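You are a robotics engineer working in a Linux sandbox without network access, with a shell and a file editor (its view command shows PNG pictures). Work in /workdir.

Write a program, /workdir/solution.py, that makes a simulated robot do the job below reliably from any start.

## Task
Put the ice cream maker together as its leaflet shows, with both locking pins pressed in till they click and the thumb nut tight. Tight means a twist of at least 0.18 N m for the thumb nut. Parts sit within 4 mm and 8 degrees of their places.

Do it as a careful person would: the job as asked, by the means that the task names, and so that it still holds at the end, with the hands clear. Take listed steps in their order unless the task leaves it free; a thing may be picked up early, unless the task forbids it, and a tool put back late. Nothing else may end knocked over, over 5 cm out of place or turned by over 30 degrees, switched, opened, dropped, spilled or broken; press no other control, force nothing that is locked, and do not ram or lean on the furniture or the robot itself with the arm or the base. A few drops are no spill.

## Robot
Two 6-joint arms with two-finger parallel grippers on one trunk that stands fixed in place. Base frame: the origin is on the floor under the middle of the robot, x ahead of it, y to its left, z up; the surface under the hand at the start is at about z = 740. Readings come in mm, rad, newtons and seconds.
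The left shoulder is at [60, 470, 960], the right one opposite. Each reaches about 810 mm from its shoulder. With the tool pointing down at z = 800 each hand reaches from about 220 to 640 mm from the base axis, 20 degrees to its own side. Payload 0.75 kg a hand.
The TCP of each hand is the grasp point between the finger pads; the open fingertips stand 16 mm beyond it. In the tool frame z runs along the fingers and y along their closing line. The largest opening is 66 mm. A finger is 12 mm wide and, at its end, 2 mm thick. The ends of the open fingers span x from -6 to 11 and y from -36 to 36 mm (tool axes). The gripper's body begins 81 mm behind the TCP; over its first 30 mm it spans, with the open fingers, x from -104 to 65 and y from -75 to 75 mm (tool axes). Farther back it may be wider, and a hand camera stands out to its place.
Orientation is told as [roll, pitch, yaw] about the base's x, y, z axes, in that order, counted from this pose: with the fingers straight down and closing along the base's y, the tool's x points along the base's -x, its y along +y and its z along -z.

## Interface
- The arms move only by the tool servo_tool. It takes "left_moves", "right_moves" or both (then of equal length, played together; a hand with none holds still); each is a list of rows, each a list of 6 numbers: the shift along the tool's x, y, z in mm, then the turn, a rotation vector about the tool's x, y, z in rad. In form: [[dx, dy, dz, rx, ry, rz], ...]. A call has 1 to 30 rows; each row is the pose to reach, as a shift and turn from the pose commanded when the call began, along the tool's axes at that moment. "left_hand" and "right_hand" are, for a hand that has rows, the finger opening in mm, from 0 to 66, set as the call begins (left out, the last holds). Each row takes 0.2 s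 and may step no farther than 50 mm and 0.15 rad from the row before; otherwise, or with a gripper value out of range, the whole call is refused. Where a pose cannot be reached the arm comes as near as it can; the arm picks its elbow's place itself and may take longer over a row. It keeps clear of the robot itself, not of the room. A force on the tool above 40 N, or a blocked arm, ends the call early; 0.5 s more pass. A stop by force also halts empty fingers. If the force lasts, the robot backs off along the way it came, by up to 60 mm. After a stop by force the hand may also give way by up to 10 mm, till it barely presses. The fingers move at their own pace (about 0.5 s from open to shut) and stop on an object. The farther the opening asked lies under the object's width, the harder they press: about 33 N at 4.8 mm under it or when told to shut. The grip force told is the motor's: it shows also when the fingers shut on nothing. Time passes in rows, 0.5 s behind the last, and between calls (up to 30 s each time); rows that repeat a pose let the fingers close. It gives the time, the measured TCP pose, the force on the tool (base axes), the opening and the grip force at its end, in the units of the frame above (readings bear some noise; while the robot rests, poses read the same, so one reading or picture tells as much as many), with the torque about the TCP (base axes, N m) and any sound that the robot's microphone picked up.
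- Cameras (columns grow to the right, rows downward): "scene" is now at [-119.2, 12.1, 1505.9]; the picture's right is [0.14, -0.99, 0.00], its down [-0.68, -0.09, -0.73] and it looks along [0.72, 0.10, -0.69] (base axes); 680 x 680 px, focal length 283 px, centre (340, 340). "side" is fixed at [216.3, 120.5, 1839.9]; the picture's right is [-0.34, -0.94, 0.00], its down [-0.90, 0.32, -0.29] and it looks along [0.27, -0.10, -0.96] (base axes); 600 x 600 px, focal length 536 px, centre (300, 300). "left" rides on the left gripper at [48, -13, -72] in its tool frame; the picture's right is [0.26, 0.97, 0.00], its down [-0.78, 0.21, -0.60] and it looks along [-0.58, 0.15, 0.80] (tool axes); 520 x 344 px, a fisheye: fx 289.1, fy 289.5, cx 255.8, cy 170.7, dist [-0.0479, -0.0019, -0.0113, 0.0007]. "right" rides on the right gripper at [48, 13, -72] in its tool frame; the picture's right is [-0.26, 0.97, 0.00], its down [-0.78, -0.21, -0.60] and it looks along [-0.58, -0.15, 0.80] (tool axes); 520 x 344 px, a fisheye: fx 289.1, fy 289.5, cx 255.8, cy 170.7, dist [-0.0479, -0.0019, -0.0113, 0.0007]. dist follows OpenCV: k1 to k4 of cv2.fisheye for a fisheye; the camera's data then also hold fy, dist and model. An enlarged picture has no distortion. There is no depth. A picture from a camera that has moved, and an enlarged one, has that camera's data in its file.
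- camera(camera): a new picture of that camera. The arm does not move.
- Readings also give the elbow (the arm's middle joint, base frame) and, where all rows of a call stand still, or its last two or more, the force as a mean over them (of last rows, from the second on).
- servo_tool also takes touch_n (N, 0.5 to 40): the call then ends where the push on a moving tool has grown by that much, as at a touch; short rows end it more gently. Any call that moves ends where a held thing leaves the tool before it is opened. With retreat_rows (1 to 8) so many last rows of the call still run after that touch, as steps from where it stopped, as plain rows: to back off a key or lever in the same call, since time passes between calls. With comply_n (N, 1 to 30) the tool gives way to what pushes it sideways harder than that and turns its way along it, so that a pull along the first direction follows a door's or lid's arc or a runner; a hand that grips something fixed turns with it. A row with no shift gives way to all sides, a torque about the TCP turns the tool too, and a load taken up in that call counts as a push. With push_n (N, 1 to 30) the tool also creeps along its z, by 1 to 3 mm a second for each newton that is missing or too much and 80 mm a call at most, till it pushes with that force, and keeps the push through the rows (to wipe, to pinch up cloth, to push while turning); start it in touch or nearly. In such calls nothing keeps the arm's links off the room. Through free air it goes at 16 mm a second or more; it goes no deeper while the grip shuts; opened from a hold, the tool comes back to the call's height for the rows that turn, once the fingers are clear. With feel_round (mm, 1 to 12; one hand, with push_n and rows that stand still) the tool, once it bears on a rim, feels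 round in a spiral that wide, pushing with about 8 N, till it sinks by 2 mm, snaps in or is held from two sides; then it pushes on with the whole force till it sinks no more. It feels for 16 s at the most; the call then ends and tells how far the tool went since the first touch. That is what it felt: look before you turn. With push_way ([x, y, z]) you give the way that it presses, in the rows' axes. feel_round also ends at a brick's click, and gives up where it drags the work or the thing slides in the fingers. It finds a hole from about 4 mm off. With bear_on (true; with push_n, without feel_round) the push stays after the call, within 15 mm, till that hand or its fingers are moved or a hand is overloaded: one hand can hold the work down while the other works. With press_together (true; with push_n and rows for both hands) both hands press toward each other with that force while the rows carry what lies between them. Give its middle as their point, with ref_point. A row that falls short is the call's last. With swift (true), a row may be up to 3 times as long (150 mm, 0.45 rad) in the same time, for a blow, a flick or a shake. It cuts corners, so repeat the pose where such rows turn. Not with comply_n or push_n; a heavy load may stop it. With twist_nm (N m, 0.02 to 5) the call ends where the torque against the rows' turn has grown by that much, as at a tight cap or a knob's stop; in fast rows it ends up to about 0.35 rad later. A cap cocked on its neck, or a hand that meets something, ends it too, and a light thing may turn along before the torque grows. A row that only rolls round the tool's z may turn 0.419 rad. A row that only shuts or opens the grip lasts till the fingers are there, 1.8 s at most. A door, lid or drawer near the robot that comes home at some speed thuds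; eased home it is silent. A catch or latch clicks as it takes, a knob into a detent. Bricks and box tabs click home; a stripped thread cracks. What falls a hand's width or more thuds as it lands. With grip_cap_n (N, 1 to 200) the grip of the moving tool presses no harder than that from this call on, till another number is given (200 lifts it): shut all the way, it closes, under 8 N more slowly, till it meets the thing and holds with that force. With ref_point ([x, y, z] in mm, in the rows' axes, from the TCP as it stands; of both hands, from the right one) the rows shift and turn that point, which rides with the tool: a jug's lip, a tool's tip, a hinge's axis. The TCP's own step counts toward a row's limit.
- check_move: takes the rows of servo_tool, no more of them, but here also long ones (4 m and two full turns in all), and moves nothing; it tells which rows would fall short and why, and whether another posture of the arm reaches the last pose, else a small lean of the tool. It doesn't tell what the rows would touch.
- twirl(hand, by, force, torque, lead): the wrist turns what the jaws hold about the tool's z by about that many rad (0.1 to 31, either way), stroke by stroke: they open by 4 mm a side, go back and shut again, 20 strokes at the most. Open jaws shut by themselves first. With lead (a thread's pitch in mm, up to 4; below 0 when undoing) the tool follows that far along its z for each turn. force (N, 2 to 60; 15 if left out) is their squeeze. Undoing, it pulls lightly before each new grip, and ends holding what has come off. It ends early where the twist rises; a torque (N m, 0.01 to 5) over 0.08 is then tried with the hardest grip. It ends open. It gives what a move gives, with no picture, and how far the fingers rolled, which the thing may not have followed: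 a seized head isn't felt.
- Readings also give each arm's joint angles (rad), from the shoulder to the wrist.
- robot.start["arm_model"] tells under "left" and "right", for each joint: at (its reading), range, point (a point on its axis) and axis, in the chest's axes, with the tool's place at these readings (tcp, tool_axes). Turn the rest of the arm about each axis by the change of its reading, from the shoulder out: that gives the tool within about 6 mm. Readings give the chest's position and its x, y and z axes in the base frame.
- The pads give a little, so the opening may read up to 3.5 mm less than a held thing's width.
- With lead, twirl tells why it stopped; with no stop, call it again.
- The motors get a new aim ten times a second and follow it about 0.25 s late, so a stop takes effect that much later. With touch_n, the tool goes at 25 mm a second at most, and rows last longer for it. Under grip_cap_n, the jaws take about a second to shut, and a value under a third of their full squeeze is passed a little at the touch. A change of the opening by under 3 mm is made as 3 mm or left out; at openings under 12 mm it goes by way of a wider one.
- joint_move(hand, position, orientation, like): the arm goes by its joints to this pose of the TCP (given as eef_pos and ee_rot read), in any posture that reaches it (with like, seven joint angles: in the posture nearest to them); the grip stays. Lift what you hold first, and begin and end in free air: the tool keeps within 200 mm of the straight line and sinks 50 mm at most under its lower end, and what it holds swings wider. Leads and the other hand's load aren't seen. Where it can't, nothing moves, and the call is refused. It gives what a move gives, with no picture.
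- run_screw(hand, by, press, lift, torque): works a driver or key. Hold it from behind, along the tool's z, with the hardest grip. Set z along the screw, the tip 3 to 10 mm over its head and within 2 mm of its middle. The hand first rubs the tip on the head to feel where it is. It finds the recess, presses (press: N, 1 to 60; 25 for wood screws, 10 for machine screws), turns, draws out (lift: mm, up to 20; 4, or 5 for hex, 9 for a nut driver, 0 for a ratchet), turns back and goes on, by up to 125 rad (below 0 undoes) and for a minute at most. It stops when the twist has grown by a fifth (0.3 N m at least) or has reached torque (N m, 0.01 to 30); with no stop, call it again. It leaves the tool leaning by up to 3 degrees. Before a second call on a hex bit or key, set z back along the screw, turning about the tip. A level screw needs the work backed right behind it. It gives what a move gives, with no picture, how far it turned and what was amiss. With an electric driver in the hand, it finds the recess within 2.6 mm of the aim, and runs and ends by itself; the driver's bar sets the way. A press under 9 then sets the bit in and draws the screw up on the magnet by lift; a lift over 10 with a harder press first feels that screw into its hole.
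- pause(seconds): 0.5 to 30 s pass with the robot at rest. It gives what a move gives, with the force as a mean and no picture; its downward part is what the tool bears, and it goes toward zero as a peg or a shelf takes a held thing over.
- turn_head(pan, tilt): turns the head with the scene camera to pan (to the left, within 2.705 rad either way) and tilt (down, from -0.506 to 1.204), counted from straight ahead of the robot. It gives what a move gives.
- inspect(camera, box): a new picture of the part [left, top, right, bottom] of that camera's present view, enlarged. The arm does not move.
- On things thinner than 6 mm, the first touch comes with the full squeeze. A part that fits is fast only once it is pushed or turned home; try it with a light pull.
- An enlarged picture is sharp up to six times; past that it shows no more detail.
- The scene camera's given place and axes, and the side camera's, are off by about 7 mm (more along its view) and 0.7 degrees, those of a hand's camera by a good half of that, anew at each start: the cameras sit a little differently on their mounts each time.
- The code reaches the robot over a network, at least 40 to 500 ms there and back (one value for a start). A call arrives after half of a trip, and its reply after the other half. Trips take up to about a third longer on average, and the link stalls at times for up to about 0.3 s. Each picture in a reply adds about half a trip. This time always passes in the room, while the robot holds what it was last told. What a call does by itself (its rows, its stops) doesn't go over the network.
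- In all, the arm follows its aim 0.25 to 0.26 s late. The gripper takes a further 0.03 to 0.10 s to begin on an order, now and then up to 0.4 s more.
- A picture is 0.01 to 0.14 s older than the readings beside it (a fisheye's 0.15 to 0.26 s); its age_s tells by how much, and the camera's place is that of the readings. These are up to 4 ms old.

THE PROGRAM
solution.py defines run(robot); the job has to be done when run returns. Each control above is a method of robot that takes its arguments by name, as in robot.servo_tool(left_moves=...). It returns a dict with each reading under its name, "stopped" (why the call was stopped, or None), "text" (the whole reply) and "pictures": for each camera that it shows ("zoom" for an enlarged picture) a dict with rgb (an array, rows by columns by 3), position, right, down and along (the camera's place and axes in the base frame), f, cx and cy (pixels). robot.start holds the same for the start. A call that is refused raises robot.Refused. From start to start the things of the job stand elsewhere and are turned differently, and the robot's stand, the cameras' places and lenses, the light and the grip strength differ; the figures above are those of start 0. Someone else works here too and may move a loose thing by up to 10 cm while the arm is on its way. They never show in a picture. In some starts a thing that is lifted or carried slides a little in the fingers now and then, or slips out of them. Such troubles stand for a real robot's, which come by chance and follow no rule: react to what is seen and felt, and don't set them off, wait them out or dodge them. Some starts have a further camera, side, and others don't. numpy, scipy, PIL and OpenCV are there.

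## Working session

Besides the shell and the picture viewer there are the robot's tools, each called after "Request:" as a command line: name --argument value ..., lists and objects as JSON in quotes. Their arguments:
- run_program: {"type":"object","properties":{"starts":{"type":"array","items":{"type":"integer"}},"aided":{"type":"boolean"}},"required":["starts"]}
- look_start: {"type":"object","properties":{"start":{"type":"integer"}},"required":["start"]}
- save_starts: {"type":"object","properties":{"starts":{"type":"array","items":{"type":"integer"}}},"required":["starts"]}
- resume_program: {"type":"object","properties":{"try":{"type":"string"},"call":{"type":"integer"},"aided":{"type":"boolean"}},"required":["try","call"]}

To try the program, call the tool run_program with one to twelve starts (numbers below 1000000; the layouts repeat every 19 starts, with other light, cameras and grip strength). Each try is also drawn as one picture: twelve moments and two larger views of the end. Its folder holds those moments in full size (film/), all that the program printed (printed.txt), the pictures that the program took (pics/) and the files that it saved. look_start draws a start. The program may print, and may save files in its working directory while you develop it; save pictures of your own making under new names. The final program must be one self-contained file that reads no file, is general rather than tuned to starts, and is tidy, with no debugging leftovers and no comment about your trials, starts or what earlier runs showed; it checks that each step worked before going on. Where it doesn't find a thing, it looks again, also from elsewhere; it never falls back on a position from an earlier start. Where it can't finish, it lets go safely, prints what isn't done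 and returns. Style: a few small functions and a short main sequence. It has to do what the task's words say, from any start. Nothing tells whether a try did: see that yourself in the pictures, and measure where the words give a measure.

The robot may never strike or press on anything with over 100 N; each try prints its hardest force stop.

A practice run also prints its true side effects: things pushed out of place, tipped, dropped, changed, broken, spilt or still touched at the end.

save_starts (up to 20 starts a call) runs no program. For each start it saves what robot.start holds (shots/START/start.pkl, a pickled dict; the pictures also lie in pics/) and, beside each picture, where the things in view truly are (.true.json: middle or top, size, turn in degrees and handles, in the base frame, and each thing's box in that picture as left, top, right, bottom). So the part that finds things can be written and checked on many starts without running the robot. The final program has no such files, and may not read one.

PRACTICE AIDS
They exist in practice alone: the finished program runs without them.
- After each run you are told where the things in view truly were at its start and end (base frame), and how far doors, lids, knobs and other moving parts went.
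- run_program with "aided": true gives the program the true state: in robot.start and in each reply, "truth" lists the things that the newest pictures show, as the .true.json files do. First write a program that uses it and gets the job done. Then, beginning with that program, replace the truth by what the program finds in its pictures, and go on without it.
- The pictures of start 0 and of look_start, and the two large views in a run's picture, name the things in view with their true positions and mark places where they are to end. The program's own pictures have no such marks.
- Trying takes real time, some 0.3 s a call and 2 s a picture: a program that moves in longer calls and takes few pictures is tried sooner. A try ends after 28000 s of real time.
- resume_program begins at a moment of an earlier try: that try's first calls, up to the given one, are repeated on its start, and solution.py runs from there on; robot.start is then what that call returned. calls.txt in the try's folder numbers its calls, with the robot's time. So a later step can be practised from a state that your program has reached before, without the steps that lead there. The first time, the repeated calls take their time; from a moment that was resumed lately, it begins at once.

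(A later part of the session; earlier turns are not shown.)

```bash
cd /workdir; wc -l src/*.py; cat src/a_geometry.py src/b_shapes.py
```

```text
   94 src/a_geometry.py
  206 src/b_shapes.py
  170 src/c_pictures.py
   86 src/d_belief.py
  220 src/e_arm.py
  310 src/f_bench.py
  243 src/g_steps.py
  430 src/h_job.py
 1759 total
"""Puts the ice cream maker together.

Parts are found by fitting their shapes to the edges in enlarged pictures. One Kalman filter holds
the poses of all parts and the errors of the arms and cameras. Lengths are in mm, angles in rad,
poses are 4 x 4 matrices, and a small change of pose is a shift followed by a rotation vector.
"""
import contextlib
import itertools

import cv2
import numpy as np
from numpy.linalg import inv, norm
from scipy.spatial.transform import Rotation

X, Y, Z = range(3)
DEG = np.pi / 180
EYE = np.eye(4)
TABLE = 740
rng = np.random.default_rng(1)


class Trouble(Exception):
    """A step did not work."""


# ---------------------------------------------------------------- geometry

def exp(change):
    change = np.asarray(change, float)
    pose = np.tile(EYE, change.shape[:-1] + (1, 1))
    turns = Rotation.from_rotvec(change[..., 3:].reshape(-1, 3))
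    pose[..., :3, :3] = turns.as_matrix().reshape(change.shape[:-1] + (3, 3))
    pose[..., :3, 3] = change[..., :3]
    return pose


def log(pose):
    return np.r_[pose[:3, 3], Rotation.from_matrix(pose[:3, :3]).as_rotvec()]


def shift(x=0, y=0, z=0):
    pose = EYE.copy()
    pose[:3, 3] = x, y, z
    return pose


def turn(axis, angle):
    pose = np.tile(EYE, np.shape(angle) + (1, 1))
    i, j = (axis + 1) % 3, (axis + 2) % 3
    pose[..., i, i] = pose[..., j, j] = np.cos(angle)
    pose[..., j, i], pose[..., i, j] = np.sin(angle), -np.sin(angle)
    return pose


def along(pose, vectors):
    return vectors @ np.swapaxes(pose[..., :3, :3], -1, -2)


def at(pose, points):
    points = np.asarray(points, float)
    return along(pose, points) + (pose[..., None, :3, 3] if points.ndim > 1 else pose[..., :3, 3])


def unit(vectors):
    return vectors / (norm(vectors, axis=-1, keepdims=True) + 1e-12)


def adjoint(pose):
    """Takes a small change from a pose's own axes to those it is given in."""
    R = pose[:3, :3]
    return np.block([[R, np.cross(pose[:3, 3], R.T).T], [0 * R, R]])


def spread(mm, degrees):
    return np.r_[np.broadcast_to(mm, 3), np.broadcast_to(degrees, 3) * DEG]


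def circle(count):
    return np.arange(count) * 2 * np.pi / count


def around(point, radius):
    return np.asarray(point) + radius * np.r_[np.eye(3), -np.eye(3)]


def heading_of(pose):
    return np.arctan2(pose[Y, X], pose[X, X])


def apart(pose, other):
    """The distance between poses, seen from above."""
    return norm((pose - other)[..., :2, 3], axis=-1)


# ---------------------------------------------------------------- shapes

EDGE_STEP = 0.7
CUBE = np.array(list(itertools.product((0, 1), repeat=3)))


def edge(points, tangents, face_a, face_b, radius=0):
    """Rows of point, tangent, the normals of the two faces that meet there, and rounding radius."""
    columns = np.broadcast_arrays(points, tangents, face_a, face_b)
    return np.c_[np.hstack(columns), np.full(len(points), radius)]


def straight_edge(start, end, *faces):
    count = int(norm(end - start) / EDGE_STEP) + 1
    return edge(np.linspace(start, end, count + 2)[1:-1], unit(end - start), *faces)


def ring(radius, z, count, centre=(0, 0)):
    angles = circle(count)
    return np.c_[radius * np.cos(angles), radius * np.sin(angles), np.full(count, z)] + [*centre, 0]


class Solid:
    """The space behind some planes, and within an upright cylinder if given, less a hole."""

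    def __init__(self, planes, skin, edges, disc=None, rounding=0):
        self.planes, self.skin, self.edges = np.array(planes, float), skin, edges
        self.disc, self.rounding, self.hole = disc, rounding, None

    def distance(self, points):
        gap = (points @ self.planes[:, :3].T - self.planes[:, 3]).max(-1)
        if self.disc:
            gap = np.maximum(gap, norm(points[..., :2] - self.disc[:2], axis=-1) - self.disc[2])
        return np.maximum(gap, -self.hole.distance(points)) if self.hole else gap

    def span(self, eye, rays, grow):
        rate = rays @ self.planes[:, :3].T + 1e-12
        cut = (self.planes[:, 3] + grow - self.planes[:, :3] @ eye) / rate
        enter, leave = np.where(rate < 0, cut, 0).max(1), np.where(rate > 0, cut, 1).min(1)
        if self.disc:
            off, length = eye[:2] - self.disc[:2], (rays[:, :2] ** 2).sum(1) + 1e-12
            middle = -rays[:, :2] @ off / length
            half = np.sqrt(np.maximum(middle ** 2 - (off @ off - (self.disc[2] + grow) ** 2) / length, 0))
            enter, leave = np.maximum(enter, middle - half), np.minimum(leave, middle + half)
        return np.maximum(enter, 0), np.minimum(leave, 1)

    def hides(self, eye, points):
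        enter, leave = self.span(eye, points - eye, -0.2 - 0.42 * self.rounding)
        if not self.hole:
            return enter < leave
        hole_enter, hole_leave = self.hole.span(eye, points - eye, 0.2)
        return (enter < leave) & ((hole_enter > enter) | (hole_leave < leave))


def hexahedron(corners, lines="btv", rounding=0, grain=10):
    """A solid from 8 corners in CUBE's order; lines picks its bottom, top and vertical edges."""
    corners, planes, edges = np.array(corners, float), {}, []
    for axis, side in itertools.product(range(3), (0, 1)):
        face = corners[CUBE[:, axis] == side]
        normal = unit(np.cross(face[3] - face[0], face[2] - face[1]))
        normal *= np.sign(normal @ (face.mean(0) - corners.mean(0)))
        planes[axis, side] = np.r_[normal, (face @ normal).max() + rounding]
    for (i, a), (j, b) in itertools.combinations(planes, 2):
        if i != j and ("bt"[b] if j == Z else "v") in lines:
            ends = corners[(CUBE[:, i] == a) & (CUBE[:, j] == b)]
            edges.append(straight_edge(*ends, planes[i, a][:3], planes[j, b][:3], rounding))
    steps = [np.linspace(0, 1, 2 + int(norm(corners[k] - corners[0]) / grain)) for k in (4, 2, 1)]
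    lattice = np.array([p for p in itertools.product(*steps) if min(p) == 0 or max(p) == 1])
    skin = np.where(CUBE, lattice[:, None], 1 - lattice[:, None]).prod(2) @ corners
    skin += rounding * np.sign(skin - corners.mean(0)) * ((lattice == 0) | (lattice == 1))
    return Solid(list(planes.values()), skin, edges, rounding=rounding)


def block(low, high, pose=EYE, lines="btv", rounding=0, grain=10):
    corners = np.where(CUBE, np.subtract(high, rounding), np.add(low, rounding))
    return hexahedron(at(pose, corners), lines, rounding, grain)


def tube(radius, bottom, top, centre=(0, 0), lines="btv"):
    """An upright cylinder; "s" in lines is a smooth top edge, which shows only as an outline."""
    edges, up = [], np.eye(3)[Z]
    out = ring(1, 0, int(2 * np.pi * radius / EDGE_STEP))
    for key, z, face, rounding in (("b", bottom, -up, 0), ("t", top, up, 0), ("s", top, up, 0.01)):
        if key in lines:
            edges.append(edge(radius * out + [*centre, z], np.cross(up, out), out, face, rounding))
    for side in ring(1, 0, 4) if "v" in lines else ():
        edges.append(straight_edge(np.r_[centre, bottom], np.r_[centre, top], side, np.cross(up, side), radius))
    levels = np.linspace(bottom, top, 2 + int((top - bottom) / 15))
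    skin = np.vstack([ring(radius, z, 8 + int(radius / 2), centre) for z in levels])
    return Solid([[0, 0, -1, -bottom], [0, 0, 1, top]], skin, edges, (*centre, radius))


def hollow(solid, hole):
    """Cuts an upright hole through a solid."""
    solid.hole, solid.edges = hole, solid.edges + hole.edges
    hole.planes[abs(hole.planes[:, Z]) > 0.9, 3] += 1000
    return solid


def pipe(radius, bore, bottom, top, centre=(0, 0), lines="btv"):
    return hollow(tube(radius, bottom, top, centre, lines), tube(bore, bottom, top, centre, "t"))


def well(x, y, wall, bottom, top, pose=EYE, lines="t"):
    return hollow(block([-x - wall, -y - wall, bottom], [x + wall, y + wall, top], pose, lines),
                  block([-x, -y, bottom], [x, y, top], pose, "t"))


def fluted(solid, *rims):
    """Gives a solid rims with 16 lobes; each is a radius, a height and the slopes of the faces that meet there."""
    for radius, z, *slopes in rims:
        corners = ring(radius, 0, 32) * np.resize([1, 0.94], (32, 1)) + [0, 0, z]
        for start, end in zip(corners, np.roll(corners, -1, 0)):
            out = unit(np.cross(end - start, [0, 0, 1]))
            faces = (out * np.cos(slope * DEG) + [0, 0, np.sin(slope * DEG)] for slope in slopes)
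            solid.edges.append(straight_edge(start, end, *faces))
    return solid


class Shape:
    """Some solids, and for each of their colours some spots within them that show it."""

    def __init__(self, solids, **spots):
        self.solids, self.spots = solids, spots
        self.skin = np.vstack([solid.skin for solid in solids])
        self.edges = np.vstack([np.zeros((0, 13))] + [rows for solid in solids for rows in solid.edges])
        self.rank = np.arange(len(self.edges)) * 0.618034 % 1
        self.low, self.high = self.skin.min(0), self.skin.max(0)
        self.middle, self.radius = (self.low + self.high) / 2, norm(self.high - self.low) / 2

    def distance(self, points):
        return np.min([solid.distance(points) for solid in self.solids], 0)

    def hides(self, eye, points):
        hidden = np.zeros(len(points), bool)
        near = norm(np.cross(unit(points - eye), self.middle - eye), axis=1) < self.radius
        if near.any():
            hidden[near] = np.any([solid.hides(eye, points[near]) for solid in self.solids], 0)
        return hidden


FLOOR, SEAT, HOLE_X, TRAY_FLOOR = 14, 148.3, 100, 6
ENDS = turn(Z, circle(2))
POCKETS = turn(Z, circle(4) + np.pi / 4) @ shift(56) @ turn(Z, np.pi / 2)

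TUB = Shape(
    [pipe(88.6, 81.8, 0, 125.5, lines="t"), pipe(40.4, 38.8, FLOOR, 43.5, lines="t"),
     hollow(tube(89.2, 96, 106.5, lines="bt"), tube(85, 0, 1, lines=""))]
    + [well(24.2, 11.3, 3.1, FLOOR, 85.2, pocket) for pocket in POCKETS]
    + [hollow(block([86.9, -23.1, 102], [112.5, 23.1, SEAT], end), tube(4.6, 0, SEAT, at(end, [HOLE_X, 0, 0])[:2], "t"))
       for end in ENDS]
    + [hexahedron(at(end, [[(86.9, 112.5)[i], side * (inner[k], 23.1)[j], levels[k]] for i, j, k in CUBE]), lines)
       for end in ENDS for side in (-1, 1)
       for inner, levels, lines in (((18.2, 18.2), (SEAT, 153), "v"), ((18.2, 21), (153, 156), "tv"))],
    red=[[x, y, 140] for x in (-100, 100) for y in (-13, 13)])
PACK = Shape([block([-23, -10, 0], [23, 10, 125], rounding=4.8)],
             blue=[[x, 0, z] for x in (-17, 17) for z in (10, 45, 80, 115)])
CAN = Shape([pipe(36, 33.65, 0, 114.6)], grey=ring(22, 114, 6))
DASHER = Shape(
    [tube(5.95, 0, 149.4, lines="tv"), block([-3.9, -3.9, 149.4], [3.9, 3.9, 159.4], lines="tv"),
     tube(2.6, 159.4, 171, lines="tv"), block([-1.9, -24, 41], [1.9, 24, 55])]
    + [block([x, -1.9, 14], [x + 9, 1.9, 84.5], lines="v") for x in (-32, 23)]
    + [block([-32, -1.9, z], [32, 1.9, z + height], turn(Z, yaw))
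       for z, height in ((0, 14), (84.5, 12)) for yaw in (0, np.pi / 2)],
    steel=[*ring(25, 91, 4), [-27, 0, 60], [27, 0, 60], [0, 0, 120], [0, 0, 160]])
LID = Shape([pipe(38.2, 7, 5.5, 8.6, lines="bt"), pipe(15, 7, 8.6, 22), pipe(33, 7, 0, 5.5, lines="")],
            grey=ring(28, 8, 6))
BAR = Shape(
    [hollow(block([a, -17.4, 0], [b, 17.4, 11.7], lines=""), tube(radius, 0, 11.7, (x, 0), "t"))
     for a, b, x, radius in ((-111.8, -30, -HOLE_X, 4.8), (-30, 30, 0, 6.3), (30, 111.8, HOLE_X, 4.8))]
    + [hollow(block([-111.8, -17.4, 0], [111.8, 17.4, 11.7]), block([-110, -16, 0], [110, 16, 1], lines="")),
       pipe(16.9, 6.3, 11.7, 18)],
    red=[[x, y, 8] for x in (-85, -45, 45, 85) for y in (-10, 10)])
PIN = Shape([tube(3, 0, 1, lines="b"), tube(4, 1, 26.1, lines="bv"), tube(10.4, 26.1, 39, lines="bsv"),
             tube(7.7, 39, 42, lines="t")], black=ring(5, 34, 4), steel=[[0, 0, 8], [0, 0, 18]])
CRANK = Shape(
    [hollow(block([-10.4, -9.7, 0], [68.3, 9.7, 11.6]), block([-4.3, -4.3, 0], [4.3, 4.3, 11.6], lines="t")),
     tube(11.2, 16, 52, (57.4, 0), "v"), tube(8, 52, 58, (57.4, 0), "t")],
    red=[[x, 0, 8] for x in (10, 22, 34)])
NUT = Shape([fluted(pipe(13, 3.33, 4.9, 17, lines=""), (14, 4.9, -90, 0), (14, 16, 0, 45), (13, 17, 45, 90)),
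             pipe(8, 3.33, 0, 4.9, lines="")], brass=ring(8, 15, 5))
TRAY = [well(126, 126, 4, 0, 11), block([-126, -126, 0], [126, 126, TRAY_FLOOR], lines="", grain=130)]
RACKS = np.array([shift(84.5, y, TRAY_FLOOR) for y in (-90, -30, 30, 90)])
PACK_TRAY = Shape(
    TRAY + [well(24.2, 11.2, 3, 0, 24.8, rack, "tv") for rack in RACKS]
    + [pipe(9.8, 4.5, 6, 29.7, (-5.5, y), "tv") for y in (0, 70)]
    + [block([-115.5, y - 3.8, 6], [-55.5, y + 3.8, 15.6], lines="t") for y in (-70, 70)])
CAN_TRAY = Shape(TRAY + [pipe(38.5, 33.2, 6, 25, (65.3, -59.7), "tv")])


def taper(levels, side, lines, grain):
    """A stretch of finger between two cross-sections, each z, x from, x to, y from, y to."""
    corners = [[levels[k][1 + i], side * levels[k][3 + j], levels[k][0]] for i, j, k in CUBE]
    return hexahedron(corners, lines, grain=grain)


TIP, KNUCKLE, ROOT = (16, -0.7, 9.1, 0, 2), (-30, -17.9, 18.4, 4.85, 22), (-56, -28, 31, 7.6, 29)
FINGERS = [Shape([taper((KNUCKLE, TIP), side, "tv", 6), taper((ROOT, KNUCKLE), side, "", 14),
                  taper(((-75, -21, 21, 0, 29), ROOT), side, "", 20)]) for side in (-1, 1)]
PALM = Shape([block([-35, -75, -100], [20, 75, -75], lines="", grain=14),
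              block([-104, -25, -135], [-35, 25, -88], lines="", grain=16),
              block([20, -35, -100], [65, 35, -78], lines="", grain=16),
              block([38, -24, -82], [60, 24, -64], lines="", grain=24), tube(42, -235, -100, lines="")])
FOREARM = Shape([block([-35, -35, -300], [35, 35, 0], lines="", grain=36)])
```

```bash
cd /workdir; cat src/e_arm.py
```

```text
# ---------------------------------------------------------------- arms

UPPER, LOWER, WRIST, BEND = 305.85, 300, 199.8, 0.19596
LOWEST = np.array([-2.2, -1.7, 0.5, -2.3, 0.3, -2.95])
HIGHEST = np.array([2.2, 1.2, 2.8, 2.3, 2.1, 2.95])
DOWN = turn(Y, np.pi)
ROLL = np.eye(6)[5]
SAG = np.array([0, 0.02, 0.3, 0, 0, 0]) * DEG
LAGS = np.array([[-0.19, -0.2, -0.26, -0.2, -0.3, -0.2], [0.19, 1.8, 0.75, 0.3, 0.58, 0.33]]) * DEG
STIFFNESS = 1000 * np.array([300, 280, 550, 300, 400, 50])


def orientation(angles):
    return exp(np.r_[0, 0, 0, Rotation.from_euler("xyz", angles).as_rotvec()]) @ DOWN


def strain(joints):
    """A cost for joint angles near their limits, and a prohibitive one beyond them."""
    room = np.minimum(joints - LOWEST, HIGHEST - joints)
    return (np.exp(-np.maximum(room, 0) / [0.1, 0.1, 0.25, 0.3, 0.2, 0.1]) + 100 * (room < 0)).sum(-1)


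def line(start, end, step):
    """Poses on the straight way to the end, at most this far apart."""
    change = log(inv(start) @ end)
    count = int(max(norm(change[:3]), 250 * norm(change[3:])) / step) + 1
    return start @ exp(np.outer(np.arange(1, count + 1) / count, change))


class Arm:
    """One arm: its kinematics with the estimated errors of its joints, and its moves."""

    def __init__(self, robot, belief, name):
        self.robot, self.belief, self.name = robot, belief, name
        self.side = 1 if name == "left" else -1
        self.shoulder = shift(60, 470 * self.side, 960)
        self.errors = np.r_[np.zeros(6), SAG]
        self.slot = belief.enrol(self, np.array([1, 1, 1.5, 2, 2, 2.5, 0, 0.05, 0.1, 0.3, 0.3, 0]) * DEG)
        self.hand = Body(belief, name, PALM, self)
        self.fingers = [Body(belief, "finger", shape, self.hand) for shape in FINGERS]
        self.joints, self.lags = np.zeros(6), LAGS.copy()
        self.load, self.unloaded_lags, self.clicked = None, None, False
        self.read(robot.start)
        self.command = self.joints
        self.mount = inv(self.chain(self.joints)[-1]) @ given_pose(robot.start["pictures"][name])
        self.camera = Body(belief, name, None, self.hand, self.mount, spread(3.5, 0.35))

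    def chain(self, joints):
        """The poses of the six joints and of the tool."""
        base, lift, elbow, twist, wrist, roll = np.moveaxis(joints, -1, 0)
        poses = [self.shoulder @ turn(Z, base)]
        for step in (turn(Y, lift + BEND), shift(z=UPPER) @ turn(Y, elbow - BEND), shift(z=LOWER) @ turn(Z, twist),
                     turn(Y, wrist), turn(Z, roll), shift(z=WRIST)):
            poses.append(poses[-1] @ step)
        return np.array(poses)

    def solve(self, poses):
        """The joint angles for tool poses; those out of reach get a stretched elbow."""
        wrist = at(inv(self.shoulder) @ poses, [0, 0, -WRIST])
        x, y, z = np.moveaxis(wrist, -1, 0)
        elbow = np.arccos(np.clip((x * x + y * y + z * z - UPPER ** 2 - LOWER ** 2) / (2 * UPPER * LOWER), -1, 1))
        lift = np.arctan2(np.hypot(x, y), z) - np.arctan2(LOWER * np.sin(elbow), UPPER + LOWER * np.cos(elbow))
        base = np.arctan2(y, x)
        rest = turn(Y, -lift - elbow) @ turn(Z, -base) @ poses
        return np.stack([base, lift - BEND, elbow + BEND, np.arctan2(rest[..., Y, Z], rest[..., X, Z]),
                         np.arccos(np.clip(rest[..., Z, Z], -1, 1)), np.arctan2(rest[..., Z, Y], -rest[..., Z, X])], -1)

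    def axes(self, joints):
        """For each joint, the small change of the tool's pose that turning it makes."""
        poses = self.chain(joints)[:6]
        axes = poses[range(6), :3, [Z, Y, Y, Z, Y, Z]]
        return np.c_[np.cross(poses[:, :3, 3], axes), axes].T

    def torques(self, joints):
        """Roughly what the arm's weight puts on each joint, in N m."""
        poses, axes = self.chain(joints), self.axes(joints)
        masses = ((2, 0.8, poses[2, :3, 3]), (3, 0.6, poses[3, :3, 3]), (6, 0.65, at(poses[6], [0, 0, -105])))
        return sum(-0.00981 * kg * (np.arange(6) < carriers) * (axes[Z] + np.cross(axes[3:].T, place)[:, Z])
                   for carriers, kg, place in masses)

    def error(self, joints):
        return self.errors[:6] + self.errors[6:] * self.torques(joints)

    @property
    def pose(self):
        return self.chain(self.joints + self.error(self.joints))[-1]

    def slopes(self):
        slopes, axes = np.zeros((6, len(self.belief.cover))), self.axes(self.joints + self.error(self.joints))
        slopes[:, self.slot] = np.c_[axes, axes * self.torques(self.joints)]
        return slopes

    def correct(self, change):
        self.errors = self.errors + change

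    def read(self, reply):
        """Takes in the readings after a move. What the joints' errors leave unexplained changes with it."""
        joints = self.solve(shift(*reply[self.name + "_eef_pos"]) @ orientation(reply[self.name + "_ee_rot"]))
        share = np.exp(-norm(joints - self.joints) / 0.6 - 0.03)
        self.hand.local = exp(share * log(self.hand.local))
        self.hand.fade(share)
        self.hand.loosen(spread(0.7, 0.15) * np.sqrt(1 - share ** 2))
        self.joints, self.opening = joints, reply[self.name + "_gripper_width"]
        for side, finger in zip((-1, 1), self.fingers):
            finger.put(self.hand.pose @ shift(y=side * self.opening / 2), self.hand, spread(0.25, 0.1))

    def blockers(self):
        return [(body.shape, body.pose) for body in [self.hand] + self.fingers] + [(FOREARM, self.chain(self.joints)[3])]

    def subdivide(self, path, mm, rad):
        """The path of joint angles, filled in so that no step of the tool is over these."""
        tools, finer = self.chain(path)[-1], [path[0]]
        for start, end, step in zip(path, path[1:], inv(tools[:-1]) @ tools[1:]):
            count = int(max(norm(step[:3, 3]) / mm, norm(log(step)[3:]) / rad, abs(end - start).max() / 0.2)) + 1
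            finer.extend(np.linspace(start, end, count + 1)[1:])
        return path if len(finer) == len(path) else self.subdivide(np.array(finer), 1.1 * mm, 1.1 * rad)

    def call(self, control, **arguments):
        try:
            reply = getattr(self.robot, control)(**arguments)
        except self.robot.Refused as refusal:
            raise Trouble(f"the {self.name} arm refused: {refusal}")
        self.read(reply)
        self.clicked |= "snap" in str(reply.get("heard"))
        return reply

    def play(self, rows, command, **options):
        """Plays rows of the tool that end at these joint angles."""
        reply = self.call("servo_tool", **{self.name + "_moves": rows.tolist()}, **options)
        self.command = self.joints if reply["stopped"] else command
        if reply["stopped"]:
            raise Trouble(f"the {self.name} arm stopped: {reply['stopped']}")
        return reply

    def send(self, commands, opening=None):
        """Commands these joint angles in turn."""
        commands = self.subdivide(np.vstack([self.command, commands]), 40, 0.12)[1:]
        options = {} if opening is None else {self.name + "_hand": float(opening)}
        while len(commands):
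            rows = np.array([log(pose) for pose in inv(self.chain(self.command)[-1]) @ self.chain(commands[:30])[-1]])
            count = 1 + np.argmax(np.r_[norm(np.diff(rows[:, 3:], axis=0), axis=1), 1] > 0.149)
            reply, commands = self.play(rows[:count], commands[count - 1], **options), commands[count:]
        return reply

    def move(self, path, opening=None, learn=0.6):
        """Takes the joints along a path. Each is commanded ahead by the lag that friction gives it,
        and left slack at the end. In free air, a share of what they miss by is learnt as lag."""
        slack, half = self.lags.mean(0), (self.lags[0] - self.lags[1]) / 2
        reached, way, commands = self.joints, np.zeros(6), []
        for joints in path:
            moves = abs(joints - reached) > 0.03 * DEG
            way = np.where(moves, np.sign(joints - reached), way)
            if not commands and len(path) > 1:
                commands.append(reached - slack - way * half)
            reached = np.where(moves, joints, reached)
            commands.append(reached - slack - way * half)
        reply = self.send(commands + commands[-1:] * 2 + [reached - slack], opening)
        if self.load and self.opening < 1:
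            raise Trouble(f"the {self.load.name} has slipped out")
        shares = np.where([way > 0, way < 0], 1, 0.6) * abs(way)
        self.lags += learn * shares * np.clip(self.joints - reached, -2 * DEG, 2 * DEG)
        return reply

    def joints_for(self, pose):
        """The readings at which the hand truly has this pose."""
        joints = self.solve(pose @ inv(self.hand.local))
        return joints - self.error(joints)

    def go(self, pose, step=12, opening=None, learn=0.4):
        return self.move([self.joints_for(each) for each in line(self.hand.pose, pose, step)], opening, learn)

    def home_in(self, pose):
        """Goes to a pose again and again till the hand is near enough."""
        for limit in (1.8, 1.6, 1.8, 2.2, 2.6, 3.5):
            if norm((self.hand.pose - pose)[:3, 3]) < limit:
                return
            self.go(pose, 7, learn=0.5)
        raise Trouble(f"the {self.name} hand does not get to its place")

    def grip(self, opening):
        return self.send([self.command] * 3, opening)

    def roll(self, angle):
        """Turns the last joint alone to this angle. Gives the twist against it at the end, in N m."""
        calls = 1 + int(abs(angle - self.command[5]) / 2.8)
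        by = (angle - self.command[5]) / calls
        shares = np.r_[np.linspace(0, 1, 2 + int(abs(by) / 0.3))[1:], 1, 1]
        for _ in range(calls):
            reply = self.play(np.outer(shares, by * ROLL), self.command + by * ROLL)
        return -self.chain(self.joints)[-1][:3, Z] @ reply[self.name + "_ft_torque"]

    def bear(self, joints, force, tip=(0, 0, 0)):
        """Bears straight down with a point of the hand. Each joint is commanded beyond its angle
        by what it gives way, so that nothing pushes sideways."""
        axes = self.axes(joints)
        gives = -force * (axes[Z] + np.cross(axes[3:].T, at(self.hand.pose, tip))[:, Z]) / STIFFNESS
        self.send([joints - self.lags.mean(0) + gives] * 4)

    def press(self, end, tip):
        """Bears down ever harder towards the end pose, till something snaps in."""
        trim = np.zeros(6)
        for force in range(6, 64, 3):
            aim = self.joints_for(shift(z=at(self.hand.pose - end, tip)[Z]) @ end)
            trim += 0.5 * (aim - self.joints) * (force > 6)
            if not self.clicked:
                self.bear(aim + trim, force, tip)

    def rest_pose(self):
        return shift(300, 560 * self.side, 1080) @ DOWN

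    def parked(self):
        return norm((self.hand.pose - self.rest_pose())[:3, 3]) < 50

    def reset(self):
        """Goes to rest by the joints, which also makes the commanded pose known."""
        pose = self.rest_pose()
        self.call("joint_move", hand=self.name, position=pose[:3, 3].tolist(), orientation=[0, 0, 0])
        self.command, self.lags = self.solve(pose), LAGS.copy()
```

```bash
cd /workdir; cat src/g_steps.py
```

```text
# ---------------------------------------------------------------- taking hold

STAND_OFF = 50
FINGERTIPS = np.vstack([finger.skin[finger.skin[:, Z] > 3] + [0, side / 100, 0] for side, finger in zip((-1, 1), FINGERS)])
ROUND, SQUARE = turn(Z, circle(24)), turn(Z, circle(4))


class Grasp:
    """A way to hold a part: the hand's pose on it, its width there, the play for the open fingers, a cost."""

    def __init__(self, pose, width, play, cost):
        self.pose, self.width, self.opening, self.cost = pose, width, min(66, width + 2 * play), cost


def grasps(point, width, yaws, pitches=range(-56, 57, 8), plays=(8, 4), cost=0, pad=PAD):
    """The grasps at a point, turned about the part's axis and leaning about the closing line."""
    return [Grasp(turn(Z, yaw) @ shift(*point) @ turn(Y, pitch * DEG) @ turn(Z, flip) @ DOWN @ inv(pad),
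                  width, play, cost + 2 * (pitch / max(pitches)) ** 2 + 2 / play)
            for yaw in yaws for pitch in pitches for flip in circle(2) for play in plays]


GRASPS = {
    TUB: grasps([HOLE_X, 0, 143], 47.5, circle(2), plays=[9]),
    CAN: grasps([0, 34.8, 100], 2.4, circle(24), plays=[8]),
    PACK: grasps([0, 0, 114], 20, [0]) + grasps([0, 0, 112], 46, [np.pi / 2], cost=0.5),
    DASHER: grasps([0, 0, 132], 11.6, circle(24) / 2, plays=[9]),
    LID: grasps([0, 0, 17.5], 29.5, circle(12) / 2, plays=[8]),
    BAR: grasps([0, 0, 8.5], 34.8, [0]),
    PIN: grasps([0, 0, 33.5], 20.4, circle(24) / 2, range(-90, 91, 10), (5, 2.5), -0.5, shift(3.5, 0, 11)),
    CRANK: grasps([8, 0, 8.5], 19.4, [0]),
    NUT: grasps([0, 0, 11], 26.4, circle(24) / 2, range(-48, 49, 8), (7, 3.5), pad=shift(1.5, 0, 10)),
}
BY_FACES = shift(11, 0, 34) @ turn(X, np.pi / 2) @ turn(Y, -np.pi / 2) @ ENDS @ inv(PAD)
RACK_PICKS = [Grasp(turn(Z, lean * DEG) @ pose, 15.5, 3.2, lean ** 2 / 50) for lean in range(-10, 11, 5) for pose in BY_FACES]
PIN_PICKS = [Grasp(each @ pose, 15.5, 1.5, 6) for each in ROUND for pose in BY_FACES]
for height in (7, 13, 19):
    PIN_PICKS += grasps([0, 0, height], 8, circle(24) / 2, (-100, -80, 80, 100), [5], 0, shift(4, 0, 12.5))
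PRESSES = [Grasp(each @ shift(z=42) @ turn(Y, pitch * DEG) @ DOWN @ shift(-TIP[2 if pitch < 0 else 1], 0, -TIP[0]),
                 0, 0, (pitch / 15) ** 2) for each in ROUND for pitch in (-25, -15, 15, 25)]
FORKS = [Grasp(shift(57.4, 0, 32) @ turn(Z, yaw * DEG) @ turn(Y, 80 * DEG) @ each @ DOWN @ inv(PAD), 22.4, 8, (yaw / 40) ** 2)
         for yaw in range(-40, 41, 10) for each in ENDS]


def fingertips(openings):
    return FINGERTIPS + np.sign(FINGERTIPS) * [0, 0.5, 0] * openings[..., None, None]


def tightness(room):
    """A cost for little room."""
    return 2 * np.exp(-np.maximum(room, 0) / 2) + 5 * np.maximum(-room, 0)


def reach_costs(arm, hands, rise):
    """What it costs the arm to bring the hand to these poses along its axis, and up or down by rise."""
    poses = hands, hands @ shift(z=-STAND_OFF), shift(z=rise) @ hands
    return np.max([strain(arm.solve(each) - arm.errors[:6]) for each in poses], 0)


def room_cost(bench, hand, opening, rise, skip):
    poses = np.array([hand, hand @ shift(z=-12), hand @ shift(z=-30), shift(z=rise) @ hand])
    return tightness(bench.clearance(poses, *gripper_points(opening), skip).min())


class Plan:
    """The cheapest grasp of a part and goal pose for it, and their cost. Grasps like failed ones cost more."""

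    def __init__(self, bench, arm, part, goals, rise, options=None):
        options = options or GRASPS[part.shape]
        poses = np.array([grasp.pose for grasp in options])
        takes, puts = part.pose @ poses, goals[:, None] @ poses
        costs = reach_costs(arm, takes, min(rise, 40)) + [grasp.cost for grasp in options]
        costs += 8 * np.maximum(0, -(poses @ arm.mount)[:, Z, Z] - 0.82)
        costs += sum(4 * (norm(at(takes - missed, [0, 0, -40]), axis=1) < 12) for missed in bench.missed)
        costs = costs + reach_costs(arm, puts, rise) + 0.05 * abs(arm.solve(puts)[..., 5] - arm.solve(takes)[:, 5])
        opened, shut = fingertips(np.array([[grasp.opening, grasp.width] for grasp in options]).T)
        tips = tightness(np.minimum(bench.clearance(takes, opened, 0), bench.clearance(takes, shut, 0, part)))
        costs, checked, self.cost, self.arm, self.part = costs + tips, set(), np.inf, arm, part
        for _ in range(1200):
            goal, k = np.unravel_index(costs.argmin(), costs.shape)
            if costs[goal, k] > 0.9 * self.cost:
                break
            if k not in checked:
                checked.add(k)
                costs[:, k] += max(0, room_cost(bench, takes[k], options[k].opening, min(rise, 40), None) - tips[k])
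            if costs[goal, k] < self.cost:
                cost = costs[goal, k] + room_cost(bench, puts[goal, k], options[k].width + 8, rise, part)
                if cost < self.cost:
                    self.cost, self.grasp, self.goal = cost, options[k], goals[goal]
                costs[goal, k] = np.inf

    def hand_at(self, distance):
        return self.part.pose @ self.grasp.pose @ shift(z=-distance)


def cheapest(plans):
    plan = min(plans, key=lambda plan: plan.cost)
    if plan.cost > 100:
        raise Trouble(f"the {plan.part.name} is out of reach")
    return plan


def sight(bench, plan, radius):
    """Makes sure that the hand's camera shows the part about where it is thought to be."""
    part = plan.part
    points = np.r_[at(part.pose, part.shape.skin), around(at(part.pose, part.shape.middle), radius)]
    landmarks = [thing for thing in bench.loose(*ON_TABLE) if thing is not part and apart(thing.pose, part.pose) < 180]
    if bench.watch([plan.arm.camera], landmarks + [part], points, 0.25)[-1] < GOOD_FIT:
        if part.shape not in ON_TABLE and part.parent is None:
            bench.forget(part)
        raise Trouble(f"the {part.name} is not where it was")


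def stand_off(bench, plan):
    """Brings the open hand before a part and looks at it. Tells whether it was close to where it was expected."""
    bench.make_way(plan.arm)
    hand = plan.hand_at(STAND_OFF)
    bench.travel(plan.arm, hand, plan.grasp.opening)
    expected = at(plan.part.pose, plan.part.shape.skin)
    sight(bench, plan, 45)
    return norm(at(plan.part.pose, plan.part.shape.skin) - expected, axis=1).max() < 5


def close_in(bench, plan):
    """Brings the open fingers round the part."""
    arm = plan.arm
    arm.go(plan.hand_at(22))
    sight(bench, plan, 30)
    bench.missed.append(plan.hand_at(0))
    arm.home_in(plan.hand_at(0))


def clasp(plan):
    """Closes the hand on the part."""
    arm, part = plan.arm, plan.part
    arm.grip(0)
    if arm.opening < 1 or abs(arm.opening - plan.grasp.width) > 2.5:
        raise Trouble(f"the {part.name} is not well in the hand")
    part.attach(arm.hand)
    part.loosen(spread(1.5, 3), arm.hand.pose @ PAD)
    arm.load, arm.unloaded_lags = part, arm.lags.copy()


def take(bench, plan):
    close_in(bench, plan)
    clasp(plan)
    bench.missed.pop()


def withdraw(arm):
    """Opens the hand a little and draws it back."""
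    arm.go(arm.hand.pose, opening=min(66, arm.opening + 10), learn=0)
    arm.go(arm.hand.pose @ shift(z=-STAND_OFF))


def let_go(arm, parent):
    """What the hand held now rests on the parent."""
    part, arm.load, arm.lags = arm.load, None, arm.unloaded_lags
    part.attach(parent)
    withdraw(arm)


# ---------------------------------------------------------------- fitting in

class Insertion:
    """Brings a part straight down to its seat, a pose on a base."""

    def __init__(self, bench, arm, part, base, goal):
        self.bench, self.arm, self.part, self.base = bench, arm, part, base
        self.seat = inv(base.pose) @ goal

    def hand_at(self, height, aside=(0, 0)):
        return self.base.pose @ shift(*aside, height) @ self.seat @ inv(self.part.local)

    @property
    def offset(self):
        """Where the part is from its seat, in the base's axes."""
        return (inv(self.base.pose) @ self.part.pose - self.seat)[:3, 3]

    @property
    def height(self):
        return self.offset[Z]

    def look(self, doubt=0.1):
        parts = list(dict.fromkeys([self.bench.tub, self.base, self.part]))
        points = np.r_[at(self.part.pose, self.part.shape.skin), around(self.part.pose[:3, 3], 55)]
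        fits = self.bench.watch([self.arm.camera, self.bench.scene], parts, points, doubt)
        if fits[0] < GOOD_FIT:
            raise Trouble("the tub is not where it was")
        if fits[-1] < GOOD_FIT:
            if self.part is not self.arm.load:
                self.bench.forget(self.part)
            raise Trouble(f"the {self.part.name} is not where it should be")

    def hover(self, height):
        self.bench.travel(self.arm, self.hand_at(height))
        self.look(0.3)

    def aim(self, height, play):
        for _ in range(5):
            if norm(self.offset[:2]) < play and abs(self.height - height) < 2.5:
                break
            self.arm.go(self.hand_at(height), 8)

    def sink(self, end, push=5.5):
        """Goes down in short steps, unless the part bears on something. Tells whether it got to this height."""
        height = self.height
        while end < self.height < height + push:
            height -= 3
            self.arm.go(self.hand_at(height), learn=0)
        return self.height <= end

    def rub(self, end, swing):
        """Slides the part to and fro on the rim that it bears on. Tells whether it has sunk to this height."""
        middle = np.zeros(2)
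        for way in 2.4 * np.arange(8) + swing:
            if self.height > end:
                middle = np.clip(middle - 0.5 * self.offset[:2], -3, 3)
                self.arm.go(self.hand_at(self.height - 5, middle + swing * np.array([np.cos(way), np.sin(way)])), learn=0)
        return self.height <= end

    def enter(self, gate, play, depth=4):
        """Gets the part past a height at which it meets a rim, feeling round ever wider if it bears there."""
        for attempt, swing in enumerate((1.2, 2, 2.8, 3.6, 2.4)):
            if attempt or self.height > gate + 8:
                self.arm.go(self.hand_at(gate + 6), 8)
                self.look()
            self.aim(gate + 4, play)
            if self.sink(gate - depth) or self.rub(gate - depth, swing):
                return
        raise Trouble(f"the {self.part.name} does not go in")

    def settle(self, proud=0):
        """Lowers the part till it rests, lets go, and makes sure that it sits on its seat or this much over it."""
        if self.height > 8:
            self.arm.go(self.hand_at(5), 5, learn=0)
        self.sink(-4, 4)
        let_go(self.arm, self.base)
        self.look(0.4)
        if norm(self.offset[:2]) > 3.5 + proud / 3 or self.height > 3.5 + proud or self.part.pose[Z, Z] < np.cos(12 * DEG):
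            self.part.attach(None)
            raise Trouble(f"the {self.part.name} does not sit in its place")
```

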